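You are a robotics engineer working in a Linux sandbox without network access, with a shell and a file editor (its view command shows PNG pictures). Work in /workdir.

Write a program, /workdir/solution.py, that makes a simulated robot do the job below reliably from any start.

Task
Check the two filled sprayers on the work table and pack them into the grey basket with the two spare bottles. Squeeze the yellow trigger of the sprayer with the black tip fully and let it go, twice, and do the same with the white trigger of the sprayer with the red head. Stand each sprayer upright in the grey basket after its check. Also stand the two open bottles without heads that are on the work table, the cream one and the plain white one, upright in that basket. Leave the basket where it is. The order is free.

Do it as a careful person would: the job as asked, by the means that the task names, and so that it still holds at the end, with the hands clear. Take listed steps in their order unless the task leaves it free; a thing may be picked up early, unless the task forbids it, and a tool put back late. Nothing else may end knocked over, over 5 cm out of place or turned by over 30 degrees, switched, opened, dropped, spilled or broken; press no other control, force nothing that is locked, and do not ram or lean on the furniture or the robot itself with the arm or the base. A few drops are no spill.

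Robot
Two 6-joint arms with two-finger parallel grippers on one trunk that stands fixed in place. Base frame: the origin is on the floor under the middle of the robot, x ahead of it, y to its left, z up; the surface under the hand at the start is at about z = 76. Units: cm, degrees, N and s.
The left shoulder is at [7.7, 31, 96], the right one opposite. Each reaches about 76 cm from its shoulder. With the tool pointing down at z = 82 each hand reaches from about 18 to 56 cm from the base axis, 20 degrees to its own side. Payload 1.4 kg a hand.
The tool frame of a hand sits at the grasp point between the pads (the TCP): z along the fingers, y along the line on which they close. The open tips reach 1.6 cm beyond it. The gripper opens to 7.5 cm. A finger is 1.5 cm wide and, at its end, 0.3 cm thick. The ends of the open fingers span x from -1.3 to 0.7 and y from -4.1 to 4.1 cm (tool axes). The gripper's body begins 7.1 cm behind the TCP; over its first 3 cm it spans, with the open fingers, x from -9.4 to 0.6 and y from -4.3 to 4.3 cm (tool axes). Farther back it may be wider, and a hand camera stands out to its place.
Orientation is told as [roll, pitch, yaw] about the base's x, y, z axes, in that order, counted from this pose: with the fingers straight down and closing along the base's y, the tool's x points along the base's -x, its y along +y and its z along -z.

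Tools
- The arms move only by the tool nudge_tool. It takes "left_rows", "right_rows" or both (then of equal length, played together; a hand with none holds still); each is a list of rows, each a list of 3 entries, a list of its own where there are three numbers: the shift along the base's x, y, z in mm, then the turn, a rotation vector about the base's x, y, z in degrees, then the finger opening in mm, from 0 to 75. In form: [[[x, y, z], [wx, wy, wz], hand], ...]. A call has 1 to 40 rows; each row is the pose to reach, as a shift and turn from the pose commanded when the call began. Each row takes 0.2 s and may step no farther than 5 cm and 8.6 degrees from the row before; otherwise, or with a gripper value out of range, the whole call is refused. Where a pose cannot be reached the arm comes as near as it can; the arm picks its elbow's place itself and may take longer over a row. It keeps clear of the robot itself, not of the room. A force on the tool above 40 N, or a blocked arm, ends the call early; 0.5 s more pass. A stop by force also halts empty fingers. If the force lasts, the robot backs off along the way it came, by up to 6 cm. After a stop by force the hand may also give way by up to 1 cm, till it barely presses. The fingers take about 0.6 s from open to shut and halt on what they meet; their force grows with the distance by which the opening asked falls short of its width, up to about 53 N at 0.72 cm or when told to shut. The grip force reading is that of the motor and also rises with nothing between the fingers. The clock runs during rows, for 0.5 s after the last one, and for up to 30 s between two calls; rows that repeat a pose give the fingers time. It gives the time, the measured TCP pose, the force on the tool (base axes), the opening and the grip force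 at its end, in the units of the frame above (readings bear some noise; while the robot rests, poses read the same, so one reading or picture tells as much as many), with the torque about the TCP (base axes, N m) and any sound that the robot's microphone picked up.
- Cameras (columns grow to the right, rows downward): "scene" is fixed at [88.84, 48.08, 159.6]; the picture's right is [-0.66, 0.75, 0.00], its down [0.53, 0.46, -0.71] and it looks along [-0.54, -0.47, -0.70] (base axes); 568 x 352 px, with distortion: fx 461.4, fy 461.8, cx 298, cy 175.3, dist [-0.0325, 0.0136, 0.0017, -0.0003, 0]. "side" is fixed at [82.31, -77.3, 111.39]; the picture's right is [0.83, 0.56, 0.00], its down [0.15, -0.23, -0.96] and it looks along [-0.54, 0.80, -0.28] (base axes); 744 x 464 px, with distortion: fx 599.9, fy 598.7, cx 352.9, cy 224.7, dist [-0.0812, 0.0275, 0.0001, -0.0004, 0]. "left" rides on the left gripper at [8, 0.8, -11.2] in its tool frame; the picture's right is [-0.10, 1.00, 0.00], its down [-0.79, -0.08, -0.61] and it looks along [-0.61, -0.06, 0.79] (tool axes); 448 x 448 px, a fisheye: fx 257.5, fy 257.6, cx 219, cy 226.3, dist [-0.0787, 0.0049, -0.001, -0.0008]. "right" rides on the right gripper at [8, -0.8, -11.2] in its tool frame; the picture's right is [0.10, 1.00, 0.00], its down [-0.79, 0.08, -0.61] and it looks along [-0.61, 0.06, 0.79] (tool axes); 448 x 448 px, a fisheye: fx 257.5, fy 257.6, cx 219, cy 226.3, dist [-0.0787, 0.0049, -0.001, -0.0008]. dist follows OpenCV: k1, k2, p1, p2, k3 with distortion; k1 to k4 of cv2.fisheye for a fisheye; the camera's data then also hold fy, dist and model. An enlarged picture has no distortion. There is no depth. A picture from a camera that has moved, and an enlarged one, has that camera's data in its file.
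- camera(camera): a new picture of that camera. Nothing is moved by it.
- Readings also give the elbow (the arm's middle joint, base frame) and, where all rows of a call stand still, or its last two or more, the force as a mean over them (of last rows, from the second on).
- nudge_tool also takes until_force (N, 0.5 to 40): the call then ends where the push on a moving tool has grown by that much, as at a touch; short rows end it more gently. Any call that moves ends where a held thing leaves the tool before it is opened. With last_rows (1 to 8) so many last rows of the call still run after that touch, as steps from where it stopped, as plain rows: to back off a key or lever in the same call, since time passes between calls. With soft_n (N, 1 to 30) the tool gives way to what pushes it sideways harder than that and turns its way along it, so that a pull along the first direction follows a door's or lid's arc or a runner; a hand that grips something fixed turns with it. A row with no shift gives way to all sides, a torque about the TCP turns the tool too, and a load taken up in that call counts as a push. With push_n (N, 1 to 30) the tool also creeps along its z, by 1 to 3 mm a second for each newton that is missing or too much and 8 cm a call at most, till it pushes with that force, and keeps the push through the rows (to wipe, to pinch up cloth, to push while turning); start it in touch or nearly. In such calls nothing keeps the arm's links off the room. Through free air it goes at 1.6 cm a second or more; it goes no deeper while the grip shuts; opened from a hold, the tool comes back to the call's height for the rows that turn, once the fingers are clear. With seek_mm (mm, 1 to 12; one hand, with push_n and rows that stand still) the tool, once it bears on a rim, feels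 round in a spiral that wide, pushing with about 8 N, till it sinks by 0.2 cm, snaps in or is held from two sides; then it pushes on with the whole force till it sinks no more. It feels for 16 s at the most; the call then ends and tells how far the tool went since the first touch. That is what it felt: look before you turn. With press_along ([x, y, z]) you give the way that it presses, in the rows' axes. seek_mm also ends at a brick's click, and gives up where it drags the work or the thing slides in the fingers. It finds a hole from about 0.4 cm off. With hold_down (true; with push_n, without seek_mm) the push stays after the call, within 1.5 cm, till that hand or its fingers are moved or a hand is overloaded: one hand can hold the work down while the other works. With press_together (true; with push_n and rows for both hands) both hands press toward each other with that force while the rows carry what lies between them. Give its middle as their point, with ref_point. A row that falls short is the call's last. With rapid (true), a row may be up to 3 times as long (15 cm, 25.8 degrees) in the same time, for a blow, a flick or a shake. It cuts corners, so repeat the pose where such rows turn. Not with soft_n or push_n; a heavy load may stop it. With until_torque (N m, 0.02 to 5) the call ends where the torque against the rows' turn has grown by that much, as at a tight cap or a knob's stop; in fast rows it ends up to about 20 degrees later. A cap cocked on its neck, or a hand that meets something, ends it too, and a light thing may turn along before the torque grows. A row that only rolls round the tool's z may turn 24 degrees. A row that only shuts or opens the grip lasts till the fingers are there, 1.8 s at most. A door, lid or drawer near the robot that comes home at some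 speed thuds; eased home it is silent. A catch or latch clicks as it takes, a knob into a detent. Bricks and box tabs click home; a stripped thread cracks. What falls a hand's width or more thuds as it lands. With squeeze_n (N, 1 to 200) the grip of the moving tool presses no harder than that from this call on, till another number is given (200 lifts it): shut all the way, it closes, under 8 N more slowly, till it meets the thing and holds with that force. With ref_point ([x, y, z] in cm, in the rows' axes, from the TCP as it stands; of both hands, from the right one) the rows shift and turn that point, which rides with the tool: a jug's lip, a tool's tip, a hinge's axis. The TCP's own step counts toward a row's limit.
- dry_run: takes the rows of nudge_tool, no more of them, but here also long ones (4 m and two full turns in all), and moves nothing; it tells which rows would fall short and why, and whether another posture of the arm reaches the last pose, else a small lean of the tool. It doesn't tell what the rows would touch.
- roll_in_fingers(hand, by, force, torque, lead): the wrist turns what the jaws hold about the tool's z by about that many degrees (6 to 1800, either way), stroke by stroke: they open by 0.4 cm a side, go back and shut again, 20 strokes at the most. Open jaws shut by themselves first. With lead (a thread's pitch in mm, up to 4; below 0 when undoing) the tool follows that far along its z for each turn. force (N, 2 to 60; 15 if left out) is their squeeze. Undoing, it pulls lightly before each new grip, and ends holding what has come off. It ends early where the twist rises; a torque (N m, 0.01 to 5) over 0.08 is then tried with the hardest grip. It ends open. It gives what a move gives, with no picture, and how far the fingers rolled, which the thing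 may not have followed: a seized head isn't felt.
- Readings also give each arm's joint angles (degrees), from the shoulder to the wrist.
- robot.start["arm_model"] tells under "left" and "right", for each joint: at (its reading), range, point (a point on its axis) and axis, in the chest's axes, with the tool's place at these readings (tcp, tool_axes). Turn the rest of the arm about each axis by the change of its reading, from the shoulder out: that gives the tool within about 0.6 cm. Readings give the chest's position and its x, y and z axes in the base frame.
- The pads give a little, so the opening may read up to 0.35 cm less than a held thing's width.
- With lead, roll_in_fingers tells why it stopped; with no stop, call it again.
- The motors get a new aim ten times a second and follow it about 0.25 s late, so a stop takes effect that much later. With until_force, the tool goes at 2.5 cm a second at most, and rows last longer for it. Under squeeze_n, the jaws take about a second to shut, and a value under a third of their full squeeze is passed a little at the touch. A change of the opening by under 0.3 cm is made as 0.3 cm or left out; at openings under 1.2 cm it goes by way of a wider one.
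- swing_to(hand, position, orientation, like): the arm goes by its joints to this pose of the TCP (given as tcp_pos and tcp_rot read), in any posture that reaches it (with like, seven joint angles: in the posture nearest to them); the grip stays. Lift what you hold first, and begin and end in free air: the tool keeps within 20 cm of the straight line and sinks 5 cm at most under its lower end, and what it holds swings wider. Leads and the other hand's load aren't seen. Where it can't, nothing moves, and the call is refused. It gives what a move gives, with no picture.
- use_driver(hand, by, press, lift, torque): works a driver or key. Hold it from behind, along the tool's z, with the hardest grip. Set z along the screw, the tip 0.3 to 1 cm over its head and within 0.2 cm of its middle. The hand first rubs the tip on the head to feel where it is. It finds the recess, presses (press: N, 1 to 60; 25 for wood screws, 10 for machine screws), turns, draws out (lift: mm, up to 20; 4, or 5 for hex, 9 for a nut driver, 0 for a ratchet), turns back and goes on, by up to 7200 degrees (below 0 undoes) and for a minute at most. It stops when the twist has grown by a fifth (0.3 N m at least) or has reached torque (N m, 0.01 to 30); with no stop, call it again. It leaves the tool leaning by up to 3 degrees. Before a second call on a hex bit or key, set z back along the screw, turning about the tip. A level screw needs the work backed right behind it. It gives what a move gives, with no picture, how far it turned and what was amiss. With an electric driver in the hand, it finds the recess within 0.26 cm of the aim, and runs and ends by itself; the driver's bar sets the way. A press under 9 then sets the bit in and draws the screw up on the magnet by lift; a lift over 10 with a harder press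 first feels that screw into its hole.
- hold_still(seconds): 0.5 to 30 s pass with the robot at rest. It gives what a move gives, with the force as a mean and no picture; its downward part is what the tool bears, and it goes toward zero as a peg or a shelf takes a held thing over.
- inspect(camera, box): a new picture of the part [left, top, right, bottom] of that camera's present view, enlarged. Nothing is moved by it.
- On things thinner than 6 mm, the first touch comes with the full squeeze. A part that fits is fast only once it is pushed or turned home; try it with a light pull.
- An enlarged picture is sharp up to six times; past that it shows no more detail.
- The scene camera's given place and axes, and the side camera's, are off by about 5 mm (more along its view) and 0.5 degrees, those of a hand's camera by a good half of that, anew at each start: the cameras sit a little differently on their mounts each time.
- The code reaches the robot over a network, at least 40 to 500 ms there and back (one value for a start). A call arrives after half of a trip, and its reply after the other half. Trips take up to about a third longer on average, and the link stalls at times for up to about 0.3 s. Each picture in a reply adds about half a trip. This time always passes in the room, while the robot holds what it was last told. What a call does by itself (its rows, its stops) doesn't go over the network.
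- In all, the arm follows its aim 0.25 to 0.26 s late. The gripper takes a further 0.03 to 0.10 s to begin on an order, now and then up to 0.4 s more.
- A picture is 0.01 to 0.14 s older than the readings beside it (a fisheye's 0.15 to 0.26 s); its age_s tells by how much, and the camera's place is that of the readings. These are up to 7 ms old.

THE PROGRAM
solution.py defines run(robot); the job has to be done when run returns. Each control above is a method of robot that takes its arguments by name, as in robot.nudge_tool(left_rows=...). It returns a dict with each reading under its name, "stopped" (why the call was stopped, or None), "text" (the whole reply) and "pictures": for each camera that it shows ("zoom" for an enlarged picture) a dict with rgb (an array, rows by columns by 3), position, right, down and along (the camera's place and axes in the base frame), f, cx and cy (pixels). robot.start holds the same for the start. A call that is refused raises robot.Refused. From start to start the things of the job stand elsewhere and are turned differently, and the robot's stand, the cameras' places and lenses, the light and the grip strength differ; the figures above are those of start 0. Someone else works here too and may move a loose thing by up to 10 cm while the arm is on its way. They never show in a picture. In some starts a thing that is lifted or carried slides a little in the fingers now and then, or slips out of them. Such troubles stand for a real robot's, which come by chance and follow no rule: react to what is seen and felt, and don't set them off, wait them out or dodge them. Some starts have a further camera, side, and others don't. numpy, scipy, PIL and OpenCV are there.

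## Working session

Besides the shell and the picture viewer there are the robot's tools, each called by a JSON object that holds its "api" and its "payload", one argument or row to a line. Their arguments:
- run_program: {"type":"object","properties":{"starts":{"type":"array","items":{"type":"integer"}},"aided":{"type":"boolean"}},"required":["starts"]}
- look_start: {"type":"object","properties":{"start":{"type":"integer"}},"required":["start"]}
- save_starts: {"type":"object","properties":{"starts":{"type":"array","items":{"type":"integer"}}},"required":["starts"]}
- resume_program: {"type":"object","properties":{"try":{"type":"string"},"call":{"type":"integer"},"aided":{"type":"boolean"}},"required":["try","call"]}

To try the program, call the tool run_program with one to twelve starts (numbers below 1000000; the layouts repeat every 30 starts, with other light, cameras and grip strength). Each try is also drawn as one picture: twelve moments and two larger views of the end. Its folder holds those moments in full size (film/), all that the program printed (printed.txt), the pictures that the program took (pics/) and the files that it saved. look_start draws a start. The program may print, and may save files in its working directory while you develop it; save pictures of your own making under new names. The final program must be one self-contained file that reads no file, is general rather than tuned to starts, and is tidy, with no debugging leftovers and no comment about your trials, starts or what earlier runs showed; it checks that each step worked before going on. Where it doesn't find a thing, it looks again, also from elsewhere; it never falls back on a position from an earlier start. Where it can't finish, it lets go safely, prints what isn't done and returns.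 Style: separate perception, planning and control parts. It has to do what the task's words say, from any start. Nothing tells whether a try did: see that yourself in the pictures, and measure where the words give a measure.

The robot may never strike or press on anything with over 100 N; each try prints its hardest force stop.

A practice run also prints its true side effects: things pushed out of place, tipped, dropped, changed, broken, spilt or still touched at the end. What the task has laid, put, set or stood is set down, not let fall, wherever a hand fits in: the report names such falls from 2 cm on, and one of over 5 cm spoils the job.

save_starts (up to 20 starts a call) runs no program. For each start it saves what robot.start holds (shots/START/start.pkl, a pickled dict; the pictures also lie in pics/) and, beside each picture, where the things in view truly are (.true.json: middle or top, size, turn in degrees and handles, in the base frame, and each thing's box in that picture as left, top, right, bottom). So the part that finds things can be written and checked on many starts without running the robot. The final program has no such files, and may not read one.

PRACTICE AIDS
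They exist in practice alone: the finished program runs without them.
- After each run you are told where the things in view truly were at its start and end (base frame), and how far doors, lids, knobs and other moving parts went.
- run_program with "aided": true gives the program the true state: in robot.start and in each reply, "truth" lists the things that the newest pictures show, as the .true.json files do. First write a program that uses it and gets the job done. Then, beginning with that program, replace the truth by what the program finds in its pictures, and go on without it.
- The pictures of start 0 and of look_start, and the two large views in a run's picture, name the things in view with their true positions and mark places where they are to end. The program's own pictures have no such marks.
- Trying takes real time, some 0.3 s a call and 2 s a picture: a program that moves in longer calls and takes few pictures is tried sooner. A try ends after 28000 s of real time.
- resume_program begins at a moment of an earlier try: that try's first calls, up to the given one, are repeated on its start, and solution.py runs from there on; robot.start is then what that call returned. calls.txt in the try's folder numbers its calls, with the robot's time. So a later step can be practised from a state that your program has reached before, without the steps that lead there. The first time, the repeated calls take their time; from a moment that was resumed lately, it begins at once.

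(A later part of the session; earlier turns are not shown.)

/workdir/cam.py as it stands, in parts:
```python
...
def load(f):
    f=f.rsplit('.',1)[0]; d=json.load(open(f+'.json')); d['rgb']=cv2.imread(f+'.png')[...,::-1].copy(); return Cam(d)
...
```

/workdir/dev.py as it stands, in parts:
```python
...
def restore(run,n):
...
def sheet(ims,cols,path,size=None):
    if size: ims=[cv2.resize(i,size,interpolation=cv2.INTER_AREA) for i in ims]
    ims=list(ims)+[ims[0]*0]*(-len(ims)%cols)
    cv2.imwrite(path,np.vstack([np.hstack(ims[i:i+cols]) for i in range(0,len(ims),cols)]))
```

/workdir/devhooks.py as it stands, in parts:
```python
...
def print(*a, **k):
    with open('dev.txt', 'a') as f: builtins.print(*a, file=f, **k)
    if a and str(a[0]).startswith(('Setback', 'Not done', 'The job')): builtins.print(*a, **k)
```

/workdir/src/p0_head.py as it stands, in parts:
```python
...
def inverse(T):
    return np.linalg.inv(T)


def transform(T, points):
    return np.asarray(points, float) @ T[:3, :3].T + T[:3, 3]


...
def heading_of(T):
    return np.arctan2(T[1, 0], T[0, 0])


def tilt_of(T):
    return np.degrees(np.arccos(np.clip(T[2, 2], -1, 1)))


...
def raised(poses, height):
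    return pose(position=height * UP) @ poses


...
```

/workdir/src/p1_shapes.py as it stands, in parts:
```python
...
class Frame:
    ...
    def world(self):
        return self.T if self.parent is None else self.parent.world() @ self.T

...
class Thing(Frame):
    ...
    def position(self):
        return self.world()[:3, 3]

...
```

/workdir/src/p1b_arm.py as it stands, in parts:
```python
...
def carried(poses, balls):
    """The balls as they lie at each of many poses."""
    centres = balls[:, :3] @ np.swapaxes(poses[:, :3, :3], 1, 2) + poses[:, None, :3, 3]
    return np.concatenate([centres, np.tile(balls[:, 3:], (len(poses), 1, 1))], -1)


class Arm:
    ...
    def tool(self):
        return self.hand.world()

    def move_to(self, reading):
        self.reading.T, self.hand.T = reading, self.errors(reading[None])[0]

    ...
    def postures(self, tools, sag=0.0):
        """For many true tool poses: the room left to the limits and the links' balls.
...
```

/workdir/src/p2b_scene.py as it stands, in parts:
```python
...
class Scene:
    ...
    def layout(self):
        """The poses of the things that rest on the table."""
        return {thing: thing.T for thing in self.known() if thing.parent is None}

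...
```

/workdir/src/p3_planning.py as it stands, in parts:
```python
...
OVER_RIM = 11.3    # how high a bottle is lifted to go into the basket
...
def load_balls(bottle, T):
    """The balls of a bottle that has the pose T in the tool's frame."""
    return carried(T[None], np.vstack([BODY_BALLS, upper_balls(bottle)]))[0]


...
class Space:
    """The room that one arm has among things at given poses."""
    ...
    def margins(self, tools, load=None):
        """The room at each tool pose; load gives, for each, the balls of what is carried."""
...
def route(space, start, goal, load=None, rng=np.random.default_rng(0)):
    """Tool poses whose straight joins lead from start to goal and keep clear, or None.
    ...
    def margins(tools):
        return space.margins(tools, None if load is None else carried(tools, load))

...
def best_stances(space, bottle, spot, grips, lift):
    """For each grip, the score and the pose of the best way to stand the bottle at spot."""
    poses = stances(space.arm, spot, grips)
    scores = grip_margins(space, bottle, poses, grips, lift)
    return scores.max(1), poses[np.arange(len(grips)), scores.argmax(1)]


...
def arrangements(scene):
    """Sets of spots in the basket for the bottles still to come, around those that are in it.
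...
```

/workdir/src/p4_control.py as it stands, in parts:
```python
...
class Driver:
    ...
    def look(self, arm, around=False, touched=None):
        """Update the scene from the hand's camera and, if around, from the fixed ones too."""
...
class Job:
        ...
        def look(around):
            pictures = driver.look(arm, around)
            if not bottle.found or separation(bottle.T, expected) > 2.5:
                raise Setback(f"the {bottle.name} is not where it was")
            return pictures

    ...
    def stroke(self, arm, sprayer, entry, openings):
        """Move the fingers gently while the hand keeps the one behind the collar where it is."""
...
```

{"api": "run_program", "payload": {
  "starts": [42002,42005,42009,42016,42021,20033],
  "aided": true
}}

```text
start 42002: the program ran to its end; ended at 536 s after 290 calls; force stops 0; side effects: none; picture: runs/033_start42002/film.png
truly, at the start (base frame, cm): black-tipped spray head trigger middle [32.0, 35.4, 92.4], turned to -0.0 degrees (shut 0.0, open 20.0); spray bottle middle [32.0, 32.0, 83.7], turned -90.0 degrees; grey basket top [35.4, 1.8, 76.3], turned 83.0 degrees; red spray head trigger middle [32.0, -25.5, 92.4], turned to -0.0 degrees (shut 0.0, open 20.0); spray bottle middle [32.0, -22.0, 83.7], turned 90.0 degrees; spray bottle middle [49.1, -23.4, 83.7], turned -5.0 degrees; spray bottle middle [52.9, 40.5, 83.7], turned 109.0 degrees; black-tipped spray head middle [32.0, 32.4, 86.8], turned -90.0 degrees; red spray head middle [32.0, -22.4, 86.8], turned 90.0 degrees; black-tipped spray head nozzle middle [32.0, 36.9, 96.3], turned to 90.0 degrees (shut 0.0, open 90.0); red spray head nozzle middle [32.0, -26.9, 96.3], turned to 90.0 degrees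 (shut 0.0, open 90.0); basket middle [35.4, 1.8, 81.3], turned 83.0 degrees
truly, at the end (base frame, cm): black-tipped spray head trigger middle [34.4, 9.3, 92.7], turned to -0.0 degrees (shut 0.0, open 20.0); spray bottle middle [31.6, 11.3, 84.0], turned 139.0 degrees; grey basket top [35.4, 1.8, 76.3], turned 83.0 degrees; red spray head trigger middle [42.0, -11.0, 92.7], turned to -0.0 degrees (shut 0.0, open 20.0); spray bottle middle [39.7, -8.4, 84.0], turned 132.0 degrees; spray bottle middle [30.4, -0.6, 84.0], turned 37.0 degrees; spray bottle middle [40.9, 4.1, 84.0], turned 75.0 degrees; black-tipped spray head middle [31.9, 11.1, 87.1], turned 144.0 degrees; black-tipped spray head nozzle middle [35.5, 8.4, 96.6], turned to 90.0 degrees (shut 0.0, open 90.0); red spray head nozzle middle [42.9, -12.0, 96.6], turned to 90.0 degrees (shut 0.0, open 90.0); red spray head middle [39.9, -8.7, 87.1], turned 132.0 degrees; basket middle [35.4, 1.8, 81.3], turned 83.0 degrees
truly, parts that move: black-tipped spray head trigger turns from 0 (shut) to 20 (open) degrees: -0 at the start, -0 to 20 on the way, -0 at the end; red spray head trigger turns from 0 (shut) to 20 (open) degrees: -0 at the start, -0 to 20 on the way, -0 at the end; black-tipped spray head nozzle turns from 0 (shut) to 90 (open) degrees: 90 at the start, 90 to 90 on the way, 90 at the end; red spray head nozzle turns from 0 (shut) to 90 (open) degrees: 90 at the start, 90 to 90 on the way, 90 at the end; seedling turns from -85 (shut) to 85 (open) degrees: 0 at the start, 0 to 0 on the way, 0 at the end; seedling turns from -85 (shut) to 85 (open) degrees: 0 at the start, 0 to 0 on the way, 0 at the end; seedling turns from -85 (shut) to 85 (open) degrees: 0 at the start, 0 to 0 on the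 way, 0 at the end; seedling turns from -85 (shut) to 85 (open) degrees: 0 at the start, 0 to 0 on the way, 0 at the end
Setback: there is no clear way for the left arm.
The job is done.

start 42005: the program ran to its end; ended at 423 s after 252 calls; force stops 0; side effects: none; picture: runs/033_start42005/film.png
truly, at the start (base frame, cm): black-tipped spray head trigger middle [32.0, 25.4, 92.4], turned to -0.0 degrees (shut 0.0, open 20.0); spray bottle middle [32.0, 22.0, 83.7], turned -90.0 degrees; grey basket top [44.2, -4.3, 76.3], turned -80.0 degrees; red spray head trigger middle [32.0, -35.5, 92.4], turned to -0.0 degrees (shut 0.0, open 20.0); spray bottle middle [32.0, -32.0, 83.7], turned 90.0 degrees; spray bottle middle [45.2, -29.9, 83.7], turned 89.0 degrees; spray bottle middle [50.4, 33.7, 83.7], turned -91.0 degrees; black-tipped spray head middle [32.0, 22.4, 86.8], turned -90.0 degrees; black-tipped spray head nozzle middle [32.0, 26.9, 96.3], turned to 90.0 degrees (shut 0.0, open 90.0); red spray head middle [32.0, -32.4, 86.8], turned 90.0 degrees; red spray head nozzle middle [32.0, -36.9, 96.3], turned to 90.0 degrees (shut 0.0, open 90.0); basket middle [44.2, -4.3, 81.3], turned -80.0 degrees
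truly, at the end (base frame, cm): black-tipped spray head trigger middle [36.6, -0.2, 92.7], turned to -0.0 degrees (shut 0.0, open 20.0); spray bottle middle [39.1, -2.6, 84.0], turned -45.0 degrees; grey basket top [44.2, -4.3, 76.3], turned -80.0 degrees; red spray head trigger middle [52.6, -4.7, 92.7], turned to -0.0 degrees (shut 0.0, open 20.0); spray bottle middle [49.6, -6.4, 84.0], turned -151.0 degrees; spray bottle middle [41.1, -13.8, 84.0], turned 115.0 degrees; spray bottle middle [47.9, 5.0, 84.0], turned -123.0 degrees; black-tipped spray head nozzle middle [35.6, 0.8, 96.6], turned to 90.0 degrees (shut 0.0, open 90.0); black-tipped spray head middle [38.8, -2.4, 87.1], turned -45.0 degrees; red spray head middle [49.9, -6.2, 87.1], turned -151.0 degrees; red spray head nozzle middle [53.8, -4.0, 96.6], turned to 90.0 degrees (shut 0.0, open 90.0); basket middle [44.2, -4.3, 81.3], turned -80.0 degrees
truly, parts that move: black-tipped spray head trigger turns from 0 (shut) to 20 (open) degrees: -0 at the start, -0 to 20 on the way, -0 at the end; red spray head trigger turns from 0 (shut) to 20 (open) degrees: -0 at the start, -0 to 20 on the way, -0 at the end; black-tipped spray head nozzle turns from 0 (shut) to 90 (open) degrees: 90 at the start, 90 to 90 on the way, 90 at the end; red spray head nozzle turns from 0 (shut) to 90 (open) degrees: 90 at the start, 90 to 90 on the way, 90 at the end; seedling turns from -85 (shut) to 85 (open) degrees: 0 at the start, 0 to 0 on the way, 0 at the end; seedling turns from -85 (shut) to 85 (open) degrees: 0 at the start, 0 to 0 on the way, 0 at the end; seedling turns from -85 (shut) to 85 (open) degrees: 0 at the start, 0 to 0 on the way, 0 at the end; seedling turns from -85 (shut) to 85 (open) degrees: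 0 at the start, 0 to 0 on the way, 0 at the end
The job is done.

start 42009: the program ran to its end; ended at 456 s after 265 calls; force stops 0; side effects: none; picture: runs/033_start42009/film.png
truly, at the start (base frame, cm): black-tipped spray head trigger middle [32.0, 25.4, 92.4], turned to -0.0 degrees (shut 0.0, open 20.0); spray bottle middle [32.0, 22.0, 83.7], turned -90.0 degrees; grey basket top [37.8, -0.9, 76.3], turned 177.0 degrees; red spray head trigger middle [32.0, -35.5, 92.4], turned to -0.0 degrees (shut 0.0, open 20.0); spray bottle middle [32.0, -32.0, 83.7], turned 90.0 degrees; spray bottle middle [45.4, -37.9, 83.7], turned -91.0 degrees; spray bottle middle [57.4, 21.6, 83.7], turned -107.0 degrees; red spray head middle [32.0, -32.4, 86.8], turned 90.0 degrees; red spray head nozzle middle [32.0, -36.9, 96.3], turned to 90.0 degrees (shut 0.0, open 90.0); black-tipped spray head middle [32.0, 22.4, 86.8], turned -90.0 degrees; black-tipped spray head nozzle middle [32.0, 26.9, 96.3], turned to 90.0 degrees (shut 0.0, open 90.0); basket middle [37.8, -0.9, 81.3], turned 177.0 degrees
truly, at the end (base frame, cm): black-tipped spray head trigger middle [37.6, 7.1, 92.7], turned to -0.0 degrees (shut 0.0, open 20.0); spray bottle middle [35.4, 4.5, 84.0], turned -131.0 degrees; grey basket top [37.8, -0.9, 76.3], turned 177.0 degrees; red spray head trigger middle [30.9, -2.8, 92.7], turned to -0.0 degrees (shut 0.0, open 20.0); spray bottle middle [28.5, -5.3, 84.0], turned -133.0 degrees; spray bottle middle [40.8, -5.9, 84.0], turned -75.0 degrees; spray bottle middle [47.5, 2.9, 84.0], turned -132.0 degrees; black-tipped spray head nozzle middle [38.6, 8.2, 96.6], turned to 90.0 degrees (shut 0.0, open 90.0); red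 spray head middle [28.7, -5.0, 87.1], turned -133.0 degrees; red spray head nozzle middle [31.8, -1.8, 96.6], turned to 90.0 degrees (shut 0.0, open 90.0); black-tipped spray head middle [35.6, 4.8, 87.1], turned -131.0 degrees; basket middle [37.8, -0.9, 81.3], turned 177.0 degrees
truly, parts that move: black-tipped spray head trigger turns from 0 (shut) to 20 (open) degrees: -0 at the start, -0 to 20 on the way, -0 at the end; red spray head trigger turns from 0 (shut) to 20 (open) degrees: -0 at the start, -0 to 20 on the way, -0 at the end; red spray head nozzle turns from 0 (shut) to 90 (open) degrees: 90 at the start, 90 to 90 on the way, 90 at the end; black-tipped spray head nozzle turns from 0 (shut) to 90 (open) degrees: 90 at the start, 90 to 90 on the way, 90 at the end
The job is done.

start 42016: the program ran to its end; ended at 363 s after 203 calls; force stops 0; side effects: none; picture: runs/033_start42016/film.png
truly, at the start (base frame, cm): black-tipped spray head trigger middle [37.0, 35.5, 92.4], turned to -0.0 degrees (shut 0.0, open 20.0); spray bottle middle [37.0, 32.0, 83.7], turned -90.0 degrees; grey basket top [56.7, 4.0, 76.3], turned 81.0 degrees; red spray head trigger middle [37.0, -25.5, 92.4], turned to -0.0 degrees (shut 0.0, open 20.0); spray bottle middle [37.0, -22.0, 83.7], turned 90.0 degrees; spray bottle middle [49.0, -21.1, 83.7], turned 90.0 degrees; spray bottle middle [58.4, 38.7, 83.7], turned -174.0 degrees; red spray head middle [37.0, -22.4, 86.8], turned 90.0 degrees; red spray head nozzle middle [37.0, -26.9, 96.3], turned to 90.0 degrees (shut 0.0, open 90.0); black-tipped spray head middle [37.0, 32.4, 86.8], turned -90.0 degrees; black-tipped spray head nozzle middle [37.0, 36.9, 96.3], turned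 to 90.0 degrees (shut 0.0, open 90.0); basket middle [56.7, 4.0, 81.3], turned 81.0 degrees
truly, at the end (base frame, cm): black-tipped spray head trigger middle [63.9, 2.1, 92.7], turned to -0.0 degrees (shut 0.0, open 20.0); spray bottle middle [60.9, 0.5, 84.0], turned -151.0 degrees; grey basket top [56.7, 4.0, 76.3], turned 81.0 degrees; red spray head trigger middle [66.3, 10.5, 92.7], turned to -0.0 degrees (shut 0.0, open 20.0); spray bottle middle [63.0, 11.6, 84.0], turned 163.0 degrees; spray bottle middle [50.8, -3.5, 84.0], turned 103.0 degrees; spray bottle middle [52.6, 7.7, 84.0], turned 152.0 degrees; red spray head middle [63.4, 11.4, 87.1], turned 163.0 degrees
truly, parts that move: black-tipped spray head trigger turns from 0 (shut) to 20 (open) degrees: -0 at the start, -0 to 20 on the way, -0 at the end; red spray head trigger turns from 0 (shut) to 20 (open) degrees: -0 at the start, -0 to 20 on the way, -0 at the end; red spray head nozzle turns from 0 (shut) to 90 (open) degrees: 90 at the start, 90 to 90 on the way, 90 at the end; black-tipped spray head nozzle turns from 0 (shut) to 90 (open) degrees: 90 at the start, 90 to 90 on the way, 90 at the end; seedling turns from -85 (shut) to 85 (open) degrees: 0 at the start, 0 to 0 on the way, 0 at the end; seedling turns from -85 (shut) to 85 (open) degrees: 0 at the start, 0 to 0 on the way, 0 at the end; seedling turns from -85 (shut) to 85 (open) degrees: 0 at the start, 0 to 0 on the way, 0 at the end
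The job is done.

start 42021: the program ran to its end; ended at 407 s after 238 calls; force stops 0; side effects: none; picture: runs/033_start42021/film.png
truly, at the start (base frame, cm): black-tipped spray head trigger middle [42.0, 35.5, 92.4], turned to -0.0 degrees (shut 0.0, open 20.0); spray bottle middle [42.0, 32.0, 83.7], turned -90.0 degrees; grey basket top [61.9, 9.0, 76.3], turned 167.0 degrees; red spray head trigger middle [42.0, -25.5, 92.4], turned to -0.0 degrees (shut 0.0, open 20.0); spray bottle middle [42.0, -22.0, 83.7], turned 90.0 degrees; spray bottle middle [67.8, -21.5, 83.7], turned -2.0 degrees; spray bottle middle [64.8, 41.0, 83.7], turned 95.0 degrees; red spray head middle [42.0, -22.4, 86.8], turned 90.0 degrees; red spray head nozzle middle [42.0, -26.9, 96.3], turned to 90.0 degrees (shut 0.0, open 90.0); black-tipped spray head nozzle middle [42.0, 36.9, 96.3], turned to 90.0 degrees (shut 0.0, open 90.0); black-tipped spray head middle [42.0, 32.4, 86.8], turned -90.0 degrees; basket middle [61.9, 9.0, 81.3], turned 167.0 degrees
truly, at the end (base frame, cm): black-tipped spray head trigger middle [64.1, 13.5, 92.7], turned to -0.0 degrees (shut 0.0, open 20.0); spray bottle middle [60.8, 14.4, 84.0], turned 164.0 degrees; grey basket top [61.9, 9.0, 76.3], turned 167.0 degrees; red spray head trigger middle [75.4, 10.1, 92.7], turned to -0.0 degrees (shut 0.0, open 20.0); spray bottle middle [72.1, 11.1, 84.0], turned 164.0 degrees; spray bottle middle [52.3, 6.6, 84.0], turned 29.0 degrees; spray bottle middle [64.0, 3.3, 84.0], turned 74.0 degrees; black-tipped spray head middle [61.1, 14.3, 87.1], turned 164.0 degrees; black-tipped spray head nozzle middle [65.4, 13.1, 96.6], turned to 90.0 degrees (shut 0.0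, open 90.0)
truly, parts that move: black-tipped spray head trigger turns from 0 (shut) to 20 (open) degrees: -0 at the start, -0 to 20 on the way, -0 at the end; red spray head trigger turns from 0 (shut) to 20 (open) degrees: -0 at the start, -0 to 20 on the way, -0 at the end; red spray head nozzle turns from 0 (shut) to 90 (open) degrees: 90 at the start, 90 to 90 on the way, 90 at the end; black-tipped spray head nozzle turns from 0 (shut) to 90 (open) degrees: 90 at the start, 90 to 90 on the way, 90 at the end; seedling turns from -85 (shut) to 85 (open) degrees: 0 at the start, 0 to 0 on the way, 0 at the end; seedling turns from -85 (shut) to 85 (open) degrees: 0 at the start, 0 to 0 on the way, 0 at the end
The job is done.

start 20033: the program ran to its end; ended at 460 s after 227 calls; force stops 0; side effects: none; picture: runs/033_start20033/film.png
truly, at the start (base frame, cm): black-tipped spray head trigger middle [37.0, 30.4, 92.4], turned to -0.0 degrees (shut 0.0, open 20.0); spray bottle middle [37.0, 27.0, 83.7], turned -90.0 degrees; grey basket top [46.7, 3.5, 76.3], turned 173.0 degrees; red spray head trigger middle [37.0, -30.5, 92.4], turned to -0.0 degrees (shut 0.0, open 20.0); spray bottle middle [37.0, -27.0, 83.7], turned 90.0 degrees; spray bottle middle [62.2, -35.2, 83.7], turned 179.0 degrees; spray bottle middle [53.8, 27.3, 83.7], turned -74.0 degrees; red spray head middle [37.0, -27.4, 86.8], turned 90.0 degrees; black-tipped spray head middle [37.0, 27.4, 86.8], turned -90.0 degrees; red spray head nozzle middle [37.0, -31.9, 96.3], turned to 90.0 degrees (shut 0.0, open 90.0); black-tipped spray head nozzle middle [37.0, 31.9, 96.3], turned to 90.0 degrees (shut 0.0, open 90.0); basket middle [46.7, 3.5,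 81.3], turned 173.0 degrees
truly, at the end (base frame, cm): black-tipped spray head trigger middle [40.9, 12.7, 92.7], turned to -0.0 degrees (shut 0.0, open 20.0); spray bottle middle [38.8, 10.0, 84.0], turned -129.0 degrees; grey basket top [46.7, 3.5, 76.3], turned 173.0 degrees; red spray head trigger middle [46.5, -3.5, 92.7], turned to -0.0 degrees (shut 0.0, open 20.0); spray bottle middle [43.8, -1.4, 84.0], turned 141.0 degrees; spray bottle middle [55.2, -2.3, 84.0], turned -146.0 degrees; spray bottle middle [50.7, 7.7, 84.0], turned -67.0 degrees; black-tipped spray head nozzle middle [41.8, 13.8, 96.6], turned to 90.0 degrees (shut 0.0, open 90.0); black-tipped spray head middle [39.0, 10.3, 87.1], turned -129.0 degrees; red spray head nozzle middle [47.6, -4.4, 96.6], turned to 90.0 degrees (shut 0.0, open 90.0); red spray head middle [44.1, -1.6, 87.1], turned 141.0 degrees
truly, parts that move: black-tipped spray head trigger turns from 0 (shut) to 20 (open) degrees: -0 at the start, -0 to 20 on the way, -0 at the end; red spray head trigger turns from 0 (shut) to 20 (open) degrees: -0 at the start, -0 to 20 on the way, -0 at the end; red spray head nozzle turns from 0 (shut) to 90 (open) degrees: 90 at the start, 90 to 90 on the way, 90 at the end; black-tipped spray head nozzle turns from 0 (shut) to 90 (open) degrees: 90 at the start, 90 to 90 on the way, 90 at the end
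Setback: the trigger of the sprayer with the red head did not go all the way in.
The job is done.
```

```bash
cd /workdir && python3 sm.py runs/033_* | cut -c1-330; grep -n -B22 -A3 "Setback" runs/033_start20033/dev.txt | cut -c1-170; grep -n -B12 -A40 "Setback" runs/033_start42002/dev.txt | grep -v "^[0-9]*- [0-9]" | cut -c1-170
```

```text
== runs/033_start20033
CHECK red right 1.8 sq5.8/6.0/56.0/0
Setback: the trigger of the sprayer with the red head did not go all the way in.
CHECK red right 1.8 sq4.75/20.0/55.5/1 sq4.76/20.0/51.8/1
CHECK black left 1.8 sq4.77/20.0/55.5/1 sq4.77/20.0/54.9/1
PICK first right 1.8 p45 g3.37
PICK second left 1.8 p35 g3.46
PICK red left 1.6 p60 g1.82
PICK black right 1.5 p65 g1.82
The job is done.
== runs/033_start42002
PICK black left 1.5 p15 g1.84
CHECK black left 1.7 sq4.76/20.0/53.4/1 sq4.74/20.0/53.4/1
PICK red right 1.5 p35n g1.84
CHECK red right 1.7 sq4.74/20.0/51.1/1 sq4.74/20.0/49.5/1
PICK second left 1.8 p25 unsettled0.36 g3.67
PICK red left 1.6 p50 g1.82
Setback: there is no clear way for the left arm.
PICK red left 1.8 p50 g1.82
PICK first right 1.9 p35 g3.45
PICK black left 1.6 p20 g1.82
The job is done.
== runs/033_start42005
PICK red right 1.5 p20 g1.82
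CHECK red right 1.6 sq4.76/22.0/54.2/1 sq4.76/20.0/54.6/1
PICK black left 1.5 p40n g1.84
CHECK black left 1.8 sq4.76/20.0/54.5/1 sq4.76/18.0/54.5/1
PICK first left 1.9 p35 g3.36
PICK red right 1.7 p40 g1.82
PICK second right 2.0 p35 g3.48
PICK black left 1.6 p40n g1.84
The job is done.
== runs/033_start42009
PICK red right 1.5 p20 g1.82
CHECK red right 1.7 sq4.77/20.0/55.5/1 sq4.73/20.0/55.4/1
PICK black left 1.5 p40n g1.82
CHECK black left 1.7 sq4.77/20.0/54.9/1 sq4.75/20.0/55.1/1
PICK second left 1.9 p35 g3.34
PICK first right 1.8 p25 g3.59
PICK black right 1.6 p50 g1.82
PICK red right 1.5 p20 g1.82
The job is done.
== runs/033_start42016
CHECK red right 1.7 sq4.75/20.0/54.8/1 sq4.75/20.0/54.8/1
CHECK black left 1.7 sq4.75/20.0/55.3/1 sq4.75/20.0/55.1/1
PICK red left 1.6 p60 g1.82
PICK black right 1.5 p75 g1.82
PICK second left 1.8 p35 g3.33
PICK first right 1.9 p35 g3.4
The job is done.
== runs/033_start42021
CHECK red right 1.9 sq4.75/20.0/59.5/1 sq4.75/20.0/59.1/1
CHECK black left 2.0 sq4.75/20.0/59.4/1 sq4.73/20.0/59.5/1
PICK red left 1.5 p75 g1.85 023:head e1.1 t1/1 024:head e1.0 t2/1
PICK first left 1.7 p55 g3.41
PICK second right 1.7 p55 g3.3
PICK black left 1.5 p20 g1.83
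PICK black left 1.7 p50 g1.83
The job is done.
19-   agree r 0.65 step [ 0.1  0.  -0.1  0.2 -0.1  0.2]
20-  look003 c14 y basket[0.6, -0.0, 0.0] lack tip[0.6, -0.2, 0.0]
21-   settle 2.17r 0.55 0.02 sag [0.2 0.1 0.1]
22- 0.00/0.0 0.00/0.0 0.00/0.0 0.00/0.0 0.00/0.0
23-   agree r 0.64 step [ 0.1  0.1 -0.1 -0.1 -0.   0. ]
24-  look004 c17 y basket[0.6, -0.0, 0.0] lack tip[0.6, -0.2, 0.0]
25-   settle 1.84 0.37 0.08 sag [0.4 0.1 0.4]
26- 0.00/0.0 0.00/0.0 0.00/0.0 0.00/0.0 0.00/0.0
27-   agree r 0.62 step [-0.1 -0.  -0.   0.1  0.1  0. ]
28-  look005 c20 y basket[0.6, -0.0, 0.0] lack tip[0.6, -0.2, 0.0]
29-   settle 0.10 sag [0.4 0.1 0.4]
30-   stroke 5.8 33.0
31- 0.00/0.0 0.00/0.0 0.00/0.0 0.00/0.0 0.00/0.0
32-   agree r 0.61 step [-0.  -0.1  0.   0.2  0.1  0.2]
33-  look006 c23 red-trig 7.2 y basket[0.6, -0.0, 0.0] red head[0.6, -0.0, -0.1] lack tip[0.6, -0.2, 0.0]
34-   squeezed 5.8 6.0 56.0 0
35- 0.69/1.0 0.52/0.9   detect sprayer with the red head [ 37.5 -26.5  76. ] 0.75 0.96 
36- 0.82/1.0 0.81/1.0 0.98/0.6
37- 0.68/1.6 0.69/1.7 0.82/1.0 0.78/1.9 0.82/0.8
38-   agree r 0.64 step [ 0.   0.2 -0.1 -0.1 -0.1 -0.2]
39-  look007 c26 y basket[0.6, -0.0, 0.0] red head[0.6, -0.0, -0.0] lack tip[0.6, -0.2, 0.0]
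40-   released 7.49 0.0
41:Setback: the trigger of the sprayer with the red head did not go all the way in.
42- 0.70/1.0 0.76/1.0 0.83/1.0 0.81/1.0 0.98/0.6
43- 0.69/3.0 0.84/2.3 0.81/2.4 0.81/2.8 0.85/1.8
44- 0.69/3.0 0.83/2.3 0.81/2.4 0.81/2.8 0.85/1.8
223-  look040 c166 y basket[0.6, -0.2, -0.0] red head[0.6, -0.0, -0.0] lack tip[0.6, -0.4, -0.0] n bottle[0.5, -0.2, 0.0]
224-   settle 5.20 0.35 0.26 sag [-0.4 -0.6 -0.9]
226-   agree l 0.68 step [ 0.1 -0.1 -0.   0.1 -0.1  0. ]
227-  look041 c169 y basket[0.6, -0.1, -0.0] red head[0.6, -0.1, -0.0] lack tip[0.6, -0.4, -0.0] n bottle[0.5, -0.2, 0.0]
228-   gripped 1.82 41.8
229-   settle 2.20r 1.28r 1.08 0.17 sag [-0.2 -1.4  3.3]
232-   agree l 0.64 step [ 0.2 -0.1  0.1  0.   0.3  0.1]
233-  look042 c176 y basket[0.6, -0.2, -0.0] red head[0.6, -0.0, -0.1] tilt 1/1 lack tip[0.6, -0.4, -0.0] n bottle[0.5, -0.2, -0.0]
234-   load 1.82 [ 1.07  0.03 18.43] 130 z 77.94 q [0.56 0.71]
235:Setback: there is no clear way for the left arm.
238-   agree l 0.83 step [0.  0.2 0.  0.  0.  0.1]
239-  look043 c180 y basket[0.6, -0.1, -0.0] red head[0.5, -0.1, -0.1] tilt 3/3 lack tip[0.6, -0.4, -0.0] n bottle[0.5, -0.2, -0.0]
240-   load 1.82 [ 1.040e+00 -1.000e-02  1.844e+01] 130 z 78.02 q [0.76 0.67]
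241-   settle 0.35 0.06 sag [ 0.3 -1.4  3.3]
242-   lower 0.98 -> -0.04 [ 0.3 -1.5  2.9]
243-   lower -0.04 -> -0.05 [ 0.2 -1.3  2.1]
246-   agree l 0.81 step [-0.1 -0.2 -0.1  0.1  0.1  0.1]
247-  look044 c186 y basket[0.6, -0.1, -0.0] red head[0.6, 0.0, -0.0] tilt 1/1 lack tip[0.6, -0.4, -0.0] n bottle[0.5, -0.2, -0.0]
248-   load 1.82 [ 1.09 -0.   18.41] 130 z 76.07 q [0.72 0.68]
252-   agree l 0.85 step [-0.1  0.1 -0.   0.2 -0.2  0.1]
253-  look045 c190 y basket[0.6, -0.2, -0.0] red head[0.7, 0.1, 0.0] lack tip[0.6, -0.4, -0.0] n bottle[0.5, -0.2, -0.0]
257-   agree l 0.72 step [ 0.   0.  -0.   0.  -0.4  0.2]
258-   agree r 0.76 step [ 0.  -0.1  0.  -0.1  0.3  0. ]
259-  look046 c195 lack tip[0.5, -0.4, -0.0]
260-PICK sprayer with the red head left 1.8 pitch 130 [ 0.8  0.  18.3]
263-   agree l 0.81 step [-0.1  0.1 -0.1 -0.  -0.  -0.2]
264-  look047 c198 lack tip[0.5, -0.4, -0.0] n bottle[0.5, -0.3, -0.0]
267-   agree l 0.82 step [ 0.1  0.  -0.  -0.2  0.3 -0.1]
268-  look048 c201 lack tip[0.5, -0.4, -0.0]
269-   settle 5.17 0.09 sag [-0.6 -0.8 -0.9]
271-   agree l 0.79 step [ 0.  -0.  -0.1  0.2  0.1  0. ]
272-  look049 c203 y basket[0.5, -0.2, -0.0] lack tip[0.5, -0.4, -0.0]
273-   gripped 1.82 41.3
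274-   settle 2.22r 1.74r 0.32 sag [ 0.2 -1.6  2.6]
```

```bash
cd /workdir && cat > t21.py <<'E'
from dev import *
d=sys.argv[1]; ims=[]
for n in map(int,sys.argv[2:]):
    sc,L=restore(d,n+1); sc0,L0=restore(d,n)
    tr=[t for t in L0['truth'] if t['name'] in('red spray head','black-tipped spray head')]
    print(n,[ (round(np.degrees(heading_of(s.world()))),np.round(s.position()[:2],2)) for s in sc.sprayers],[(t['name'][:3],t['yaw'],t['centre']) for t in tr])
    im=cv2.imread(f'{d}/look{n:03d}.jpg'); ims.append(im[:672,:672])
sheet(ims,len(ims) if len(ims)<3 else (len(ims)+1)//2,'v/a.jpg')
E
python3 t21.py runs/033_start20033 3 5 6 7; head -20 runs/033_start20033/dev.txt | cut -c1-150
```

```text
3 [(-89, array([ 37.53, -27.01])), (89, array([37.62, 26.84]))] [('red', 90.0, [37.0, -27.4, 86.8]), ('bla', -90.0, [37.0, 27.4, 86.8])]
5 [(-89, array([ 37.52, -27.03])), (89, array([37.62, 26.84]))] [('red', 90.0, [37.0, -27.4, 86.8]), ('bla', -90.0, [37.0, 27.4, 86.8])]
6 [(-89, array([ 37.65, -26.9 ])), (89, array([37.62, 26.84]))] [('red', 89.0, [37.0, -27.3, 86.8]), ('bla', -90.0, [37.0, 27.4, 86.8])]
7 [(-88, array([ 37.46, -26.53])), (88, array([37.62, 26.84]))] [('red', 91.0, [36.9, -26.9, 86.8]), ('bla', -90.0, [37.0, 27.4, 86.8])]

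   detect grey basket [47.3  3.6 76. ] 0.7 1.0 
   detect sprayer with the red head [ 37.3 -26.9  76. ] 0.76 1.0 
   detect sprayer with the black tip [37.5 26.9 76. ] 0.82 1.0 
   detect first open bottle [ 62.4 -35.3  76. ] 0.81 1.0 
   detect second open bottle [54.1 27.1 76. ] 0.98 0.61 
 0.70/2.9 0.86/2.3 0.81/2.1 0.81/2.8 0.85/1.7
 0.70/2.9 0.87/2.3 0.82/2.1 0.81/2.8 0.85/1.7
   agree l 0.74 step [-0.3  0.2  0.4 -1.4  0.3  0.3]
   agree r 0.83 step [-0.8 -0.4 -0.5  1.7 -4.1 -0.1]
  look001 c7 red head[0.6, 0.0, 0.0] lack tip[0.6, -0.2, 0.0]
CHECK sprayer with the red head right 1.8
 0.69/1.0 0.79/1.0 0.80/1.0 0.81/1.0 0.98/0.6
 0.67/1.8 0.83/2.0 0.81/1.0 0.88/1.8 0.83/1.2
   agree r 0.80 step [ 0.2  0.1 -0.2  0.2 -0.1  0.1]
  look002 c10 y basket[0.6, -0.0, 0.0] red head[0.6, -0.0, 0.0] lack tip[0.6, -0.2, 0.0]
 0.69/1.0 0.78/1.0 0.81/1.0 0.81/1.0 0.98/0.6
 0.67/1.6 0.73/1.9 0.81/1.0 0.77/1.8 0.82/0.8
   agree r 0.65 step [ 0.1  0.  -0.1  0.2 -0.1  0.2]
  look003 c14 y basket[0.6, -0.0, 0.0] lack tip[0.6, -0.2, 0.0]
```

View /workdir/v/a.jpg

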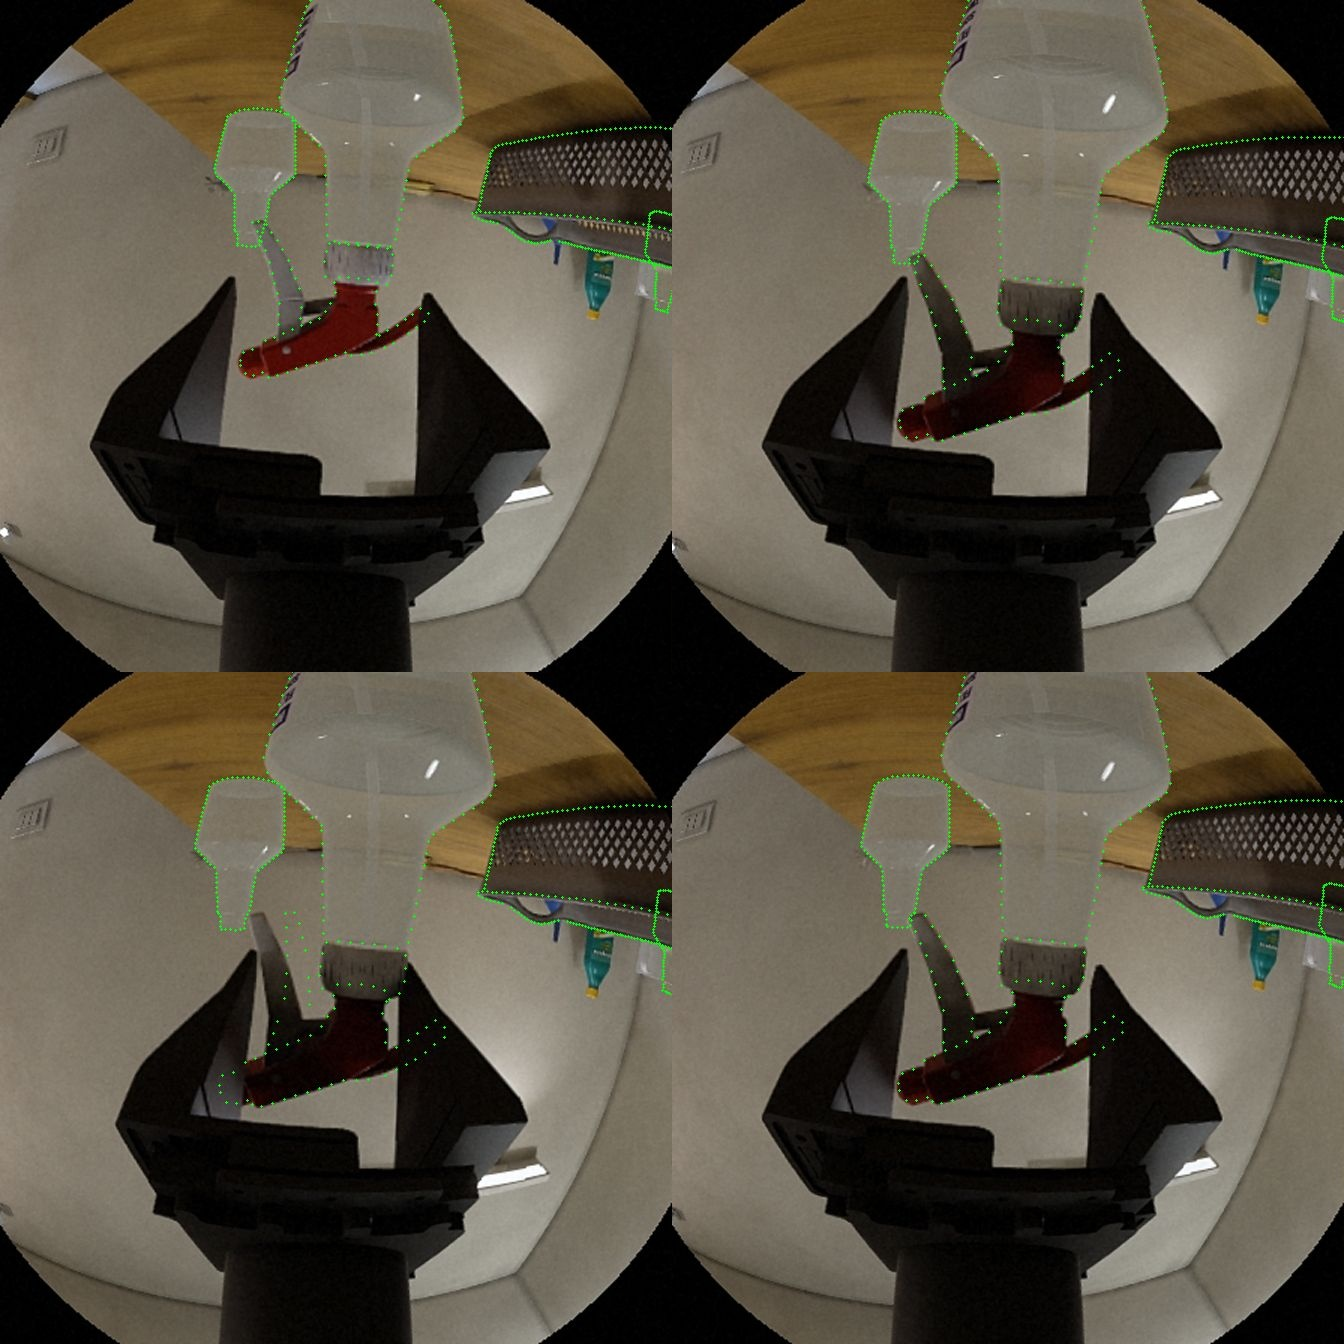

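```bash
cd /workdir && cat > t22.py <<'E'
from dev import *
for d in sys.argv[1:]:
    fs=sorted(glob.glob(d+'/look*.pkl'))
    for i,f in enumerate(fs):
        L=pickle.load(open(f,'rb'))
        for k in (1,2):
            if L['state']['things'][k][-1]:
                out=[]
                for n in (i+1,i+2):
                    sc,_=restore(d,n); a=sc.arms[list(L['shots'])[0]]
                    if n==i+2: a.reading.T=L['state']['arms'][a.name][0]
                    G=inverse(sc.things[k].T)@a.tool(); out.append(f"{transform(G,(-0.4,0,1.6))} p{180-tilt_of(G):.0f} roll{np.degrees(np.arcsin(G[2,1])):.1f} yaw{np.degrees(np.arcsin(G[1,1])):.1f}")
                print(d[5:],i+1,k,L['state']['arms'][a.name][2],*out)
E
python3 t22.py runs/033_start20033 runs/033_start42005 runs/033_start42016; grep -n "squeezed\|look0" runs/033_start20033/dev.txt | grep -B1 squeezed | cut -c1-60
python3 - <<'E'
import pickle,cv2,numpy as np
ims=[]
for n in (5,6,12,13):
    L=pickle.load(open(f'/workdir/runs/033_start20033/look{n:03d}.pkl','rb')); im=L['shots']['right']['rgb'][140:320,110:350,::-1]
    im=np.uint8(255*(im/255.)**0.55); ims.append(cv2.resize(im,None,fx=3,fy=3,interpolation=cv2.INTER_CUBIC))
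cv2.imwrite('/workdir/v/a.jpg',np.vstack([np.hstack(ims[:2]),np.hstack(ims[2:])]))
E
```

```text
033_start20033 6 1 5.8 [ 0.98  0.69 15.52] p68 roll-0.0 yaw-3.5 [ 1.24  0.6  15.51] p68 roll-0.1 yaw-3.3
033_start20033 13 1 4.75 [ 0.85  0.33 15.06] p67 roll-0.1 yaw-4.5 [ 0.77  0.26 15.08] p67 roll-0.2 yaw-4.4
033_start20033 15 1 4.76 [ 0.6   0.51 15.4 ] p68 roll0.2 yaw-4.6 [ 0.77  0.35 15.37] p68 roll0.1 yaw-4.4
033_start20033 21 2 4.77 [ 0.92 -0.31 15.14] p69 roll0.1 yaw-4.4 [ 0.76 -0.28 15.14] p68 roll0.0 yaw-4.5
033_start20033 23 2 4.77 [ 0.64 -0.33 15.18] p68 roll-0.1 yaw-3.6 [ 0.73 -0.37 15.16] p67 roll-0.6 yaw-3.6
033_start42005 13 1 4.76 [ 1.06  0.37 15.13] p68 roll0.0 yaw-4.2 [ 0.75  0.33 15.13] p68 roll0.0 yaw-4.2
033_start42005 15 1 4.76 [ 0.77  0.34 15.15] p68 roll-0.4 yaw-2.8 [ 0.75  0.24 15.11] p68 roll-0.3 yaw-2.4
033_start42005 28 2 4.76 [ 0.86 -0.45 15.04] p72 roll0.1 yaw-4.6 [ 0.75 -0.33 15.03] p72 roll0.3 yaw-4.6
033_start42005 30 2 4.76 [ 0.92 -0.4  15.35] p73 roll-0.9 yaw-5.3 [ 0.76 -0.25 15.37] p73 roll-0.7 yaw-4.9
033_start42016 6 1 4.75 [ 0.8   0.28 15.17] p68 roll-0.2 yaw-4.6 [ 0.78  0.27 15.2 ] p68 roll-0.1 yaw-4.6
033_start42016 8 1 4.75 [ 0.94  0.32 15.14] p68 roll-0.3 yaw-3.7 [ 0.75  0.37 15.16] p68 roll-0.2 yaw-3.6
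033_start42016 14 2 4.75 [ 0.69 -0.39 15.19] p68 roll-0.5 yaw-4.1 [ 0.77 -0.34 15.2 ] p68 roll-0.4 yaw-4.2
033_start42016 16 2 4.75 [ 0.73 -0.31 15.26] p68 roll-0.1 yaw-3.8 [ 0.74 -0.21 15.26] p68 roll-0.0 yaw-3.6
33:  look006 c23 red-trig 7.2 y basket[0.6, -0.0, 0.0] red h
34:   squeezed 5.8 6.0 56.0 0
--
70:  look013 c48 red-trig 20.0 lack tip[0.6, -0.1, 0.0]
71:   squeezed 4.75 20.0 55.5 1
--
82:  look015 c55 red-trig 20.0 lack tip[0.6, -0.1, 0.0]
83:   squeezed 4.76 20.0 51.8 1
--
112:  look021 c81 bla-trig 20.0 lack tip[0.6, -0.0, -0.1] ti
113:   squeezed 4.77 20.0 55.5 1
--
125:  look023 c89 bla-trig 20.0 lack tip[0.6, -0.1, -0.1] ti
126:   squeezed 4.77 20.0 54.9 1
```

View /workdir/v/a.jpg

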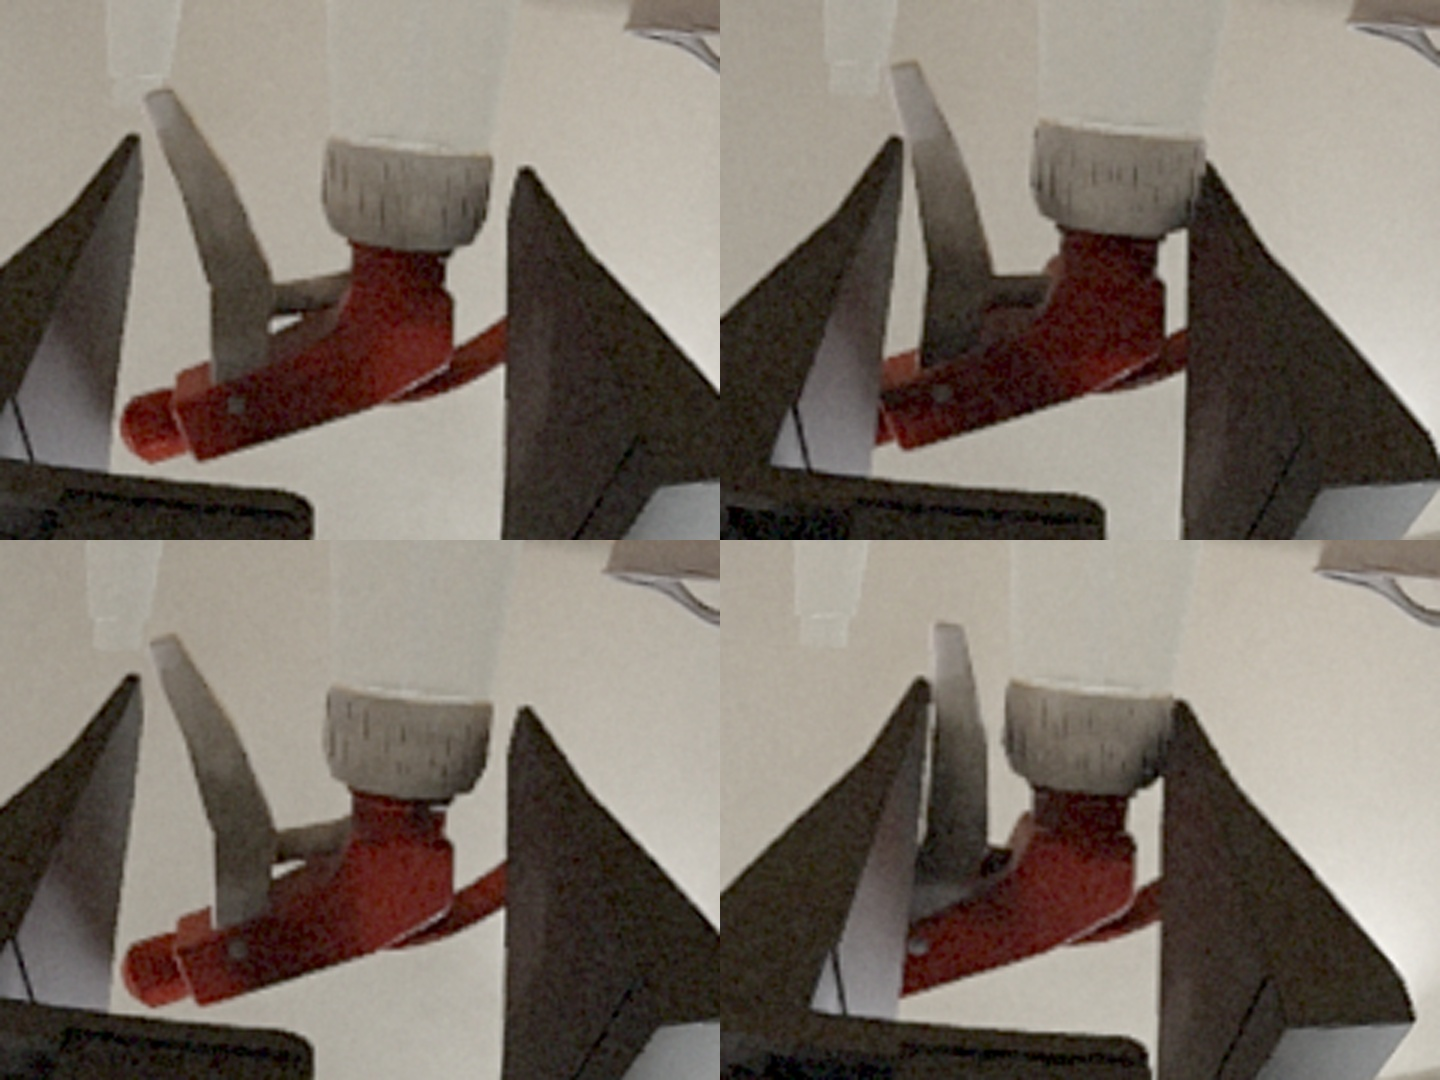

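```bash
cd /workdir && cat > t22.py <<'E'
from dev import *
import re
R=[]
for d in sys.argv[1:]:
    txt=open(d+'/dev.txt').read()
    for m in re.finditer(r'sag \[([^\]]*)\]\n   stroke.*\n(?:.*\n){2,4}?  look(\d+).*\n   squeezed (\S+)',txt):
        n=int(m[2]); L=pickle.load(open(f'{d}/look{n:03d}.pkl','rb')); st=L['state']; name=list(L['shots'])[0]
        k=1 if st['things'][1][-1] else 2; r,h=st['arms'][name][:2]
        G=inverse(st['things'][k][0])@r@h; p=transform(G,(-0.4,0,1.6)); s=np.sign(G[1,2]); sag=np.array(m[1].split(),float)
        R.append([p[1]*s,p[2],float(m[3]),sag@st['things'][k][0][:3,1]*s,sag[2]])
R=np.array(R); print(len(R)); print(R.mean(0),R.std(0)); print(np.percentile(R,[0,2,10,50,90,98,100],axis=0)); v=R[:,1]-15.1+2.07*(R[:,0]-0.3); print(np.sort(v)[-10:],np.sort(v)[:5]); print(np.corrcoef(R.T))
E
python3 t22.py runs/024_* runs/028_* runs/03[123]_*
cat > t23.py <<'E'
from dev import *
sc,L=restore('runs/033_start42002',43); L42=pickle.load(open('runs/033_start42002/look042.pkl','rb')); arm=sc.arms['left']; arm.move_to(L42['state']['arms']['left'][0])
b=arm.load; print(b.world()[:3,3],np.degrees(heading_of(b.world())),[t.position() for t in sc.things])
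sp=Space(sc,arm,sc.layout()); load=load_balls(b,b.T)
print('start',sp.margins(arm.tool()[None],carried(arm.tool()[None],load)),arm.postures(arm.tool()[None],1.5)[0])
for h in (0,2,4,6,8,10,12): T=raised(arm.tool(),h)[None]; print(h,sp.margins(T,carried(T,load)),arm.postures(T,1.5)[0])
for gap,spots in arrangements(sc)[:2]:
  for spot in spots:
    s,t=best_stances(sp,b,spot,inverse(b.T)[None],OVER_RIM); goal=raised(t[0],OVER_RIM)@inverse(b.T)
    if s[0]>0: t0=time.time(); print(spot,s,round(np.degrees(heading_of(t[0]))),[None if p is None else len(p) for p in (route(sp,arm.tool(),goal,load) for _ in range(4))],time.time()-t0)
E
OMP_NUM_THREADS=1 python3 t23.py
```

```text
1
[ 0.69 15.52  5.8   0.4   0.4 ] [0. 0. 0. 0. 0.]
[[ 0.69 15.52  5.8   0.4   0.4 ]
 [ 0.69 15.52  5.8   0.4   0.4 ]
 [ 0.69 15.52  5.8   0.4   0.4 ]
 [ 0.69 15.52  5.8   0.4   0.4 ]
 [ 0.69 15.52  5.8   0.4   0.4 ]
 [ 0.69 15.52  5.8   0.4   0.4 ]
 [ 0.69 15.52  5.8   0.4   0.4 ]]
[1.23] [1.23]
[[nan nan nan nan nan]
 [nan nan nan nan nan]
 [nan nan nan nan nan]
 [nan nan nan nan nan]
 [nan nan nan nan nan]]
[ 35.78 -20.62  77.94] -93.07437650730645 [array([35.97,  1.62, 76.  ]), array([ 35.78, -20.62,  77.94]), array([35.5 , 30.94, 76.  ]), array([ 49.55, -23.38,  76.  ]), array([41.43,  3.9 , 76.3 ])]
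start [1.07] [1.83]
0 [1.07] [1.83]
2 [0.8] [0.94]
4 [-0.01] [-0.01]
6 [-1.] [-1.]
8 [-2.06] [-2.06]
10 [-3.18] [-3.18]
12 [-4.35] [-4.35]
[39.7  -7.78 76.3 ] [1.88] -50 [4, None, None, 4] 7.446115016937256
[30.86 -0.8  76.3 ] [1.99] -53 [4, 5, 5, 5] 3.662714719772339
[32.24 11.02 76.3 ] [2.] -37 [None, 4, 4, 4] 4.912395477294922
[39.7  -7.78 76.3 ] [1.88] -50 [5, 5, 4, None] 10.08161735534668
[30.67 -2.39 76.3 ] [1.98] -54 [5, 5, 4, 4] 3.6318814754486084
[31.92  8.29 76.3 ] [2.] -41 [5, None, 4, 4] 9.218531847000122
numpy/lib/_function_base_impl.py:3057: RuntimeWarning: Degrees of freedom <= 0 for slice
  c = cov(x, y, rowvar, dtype=dtype)
numpy/lib/_function_base_impl.py:2914: RuntimeWarning: divide by zero encountered in divide
  c *= np.true_divide(1, fact)
numpy/lib/_function_base_impl.py:2914: RuntimeWarning: invalid value encountered in multiply
  c *= np.true_divide(1, fact)
```

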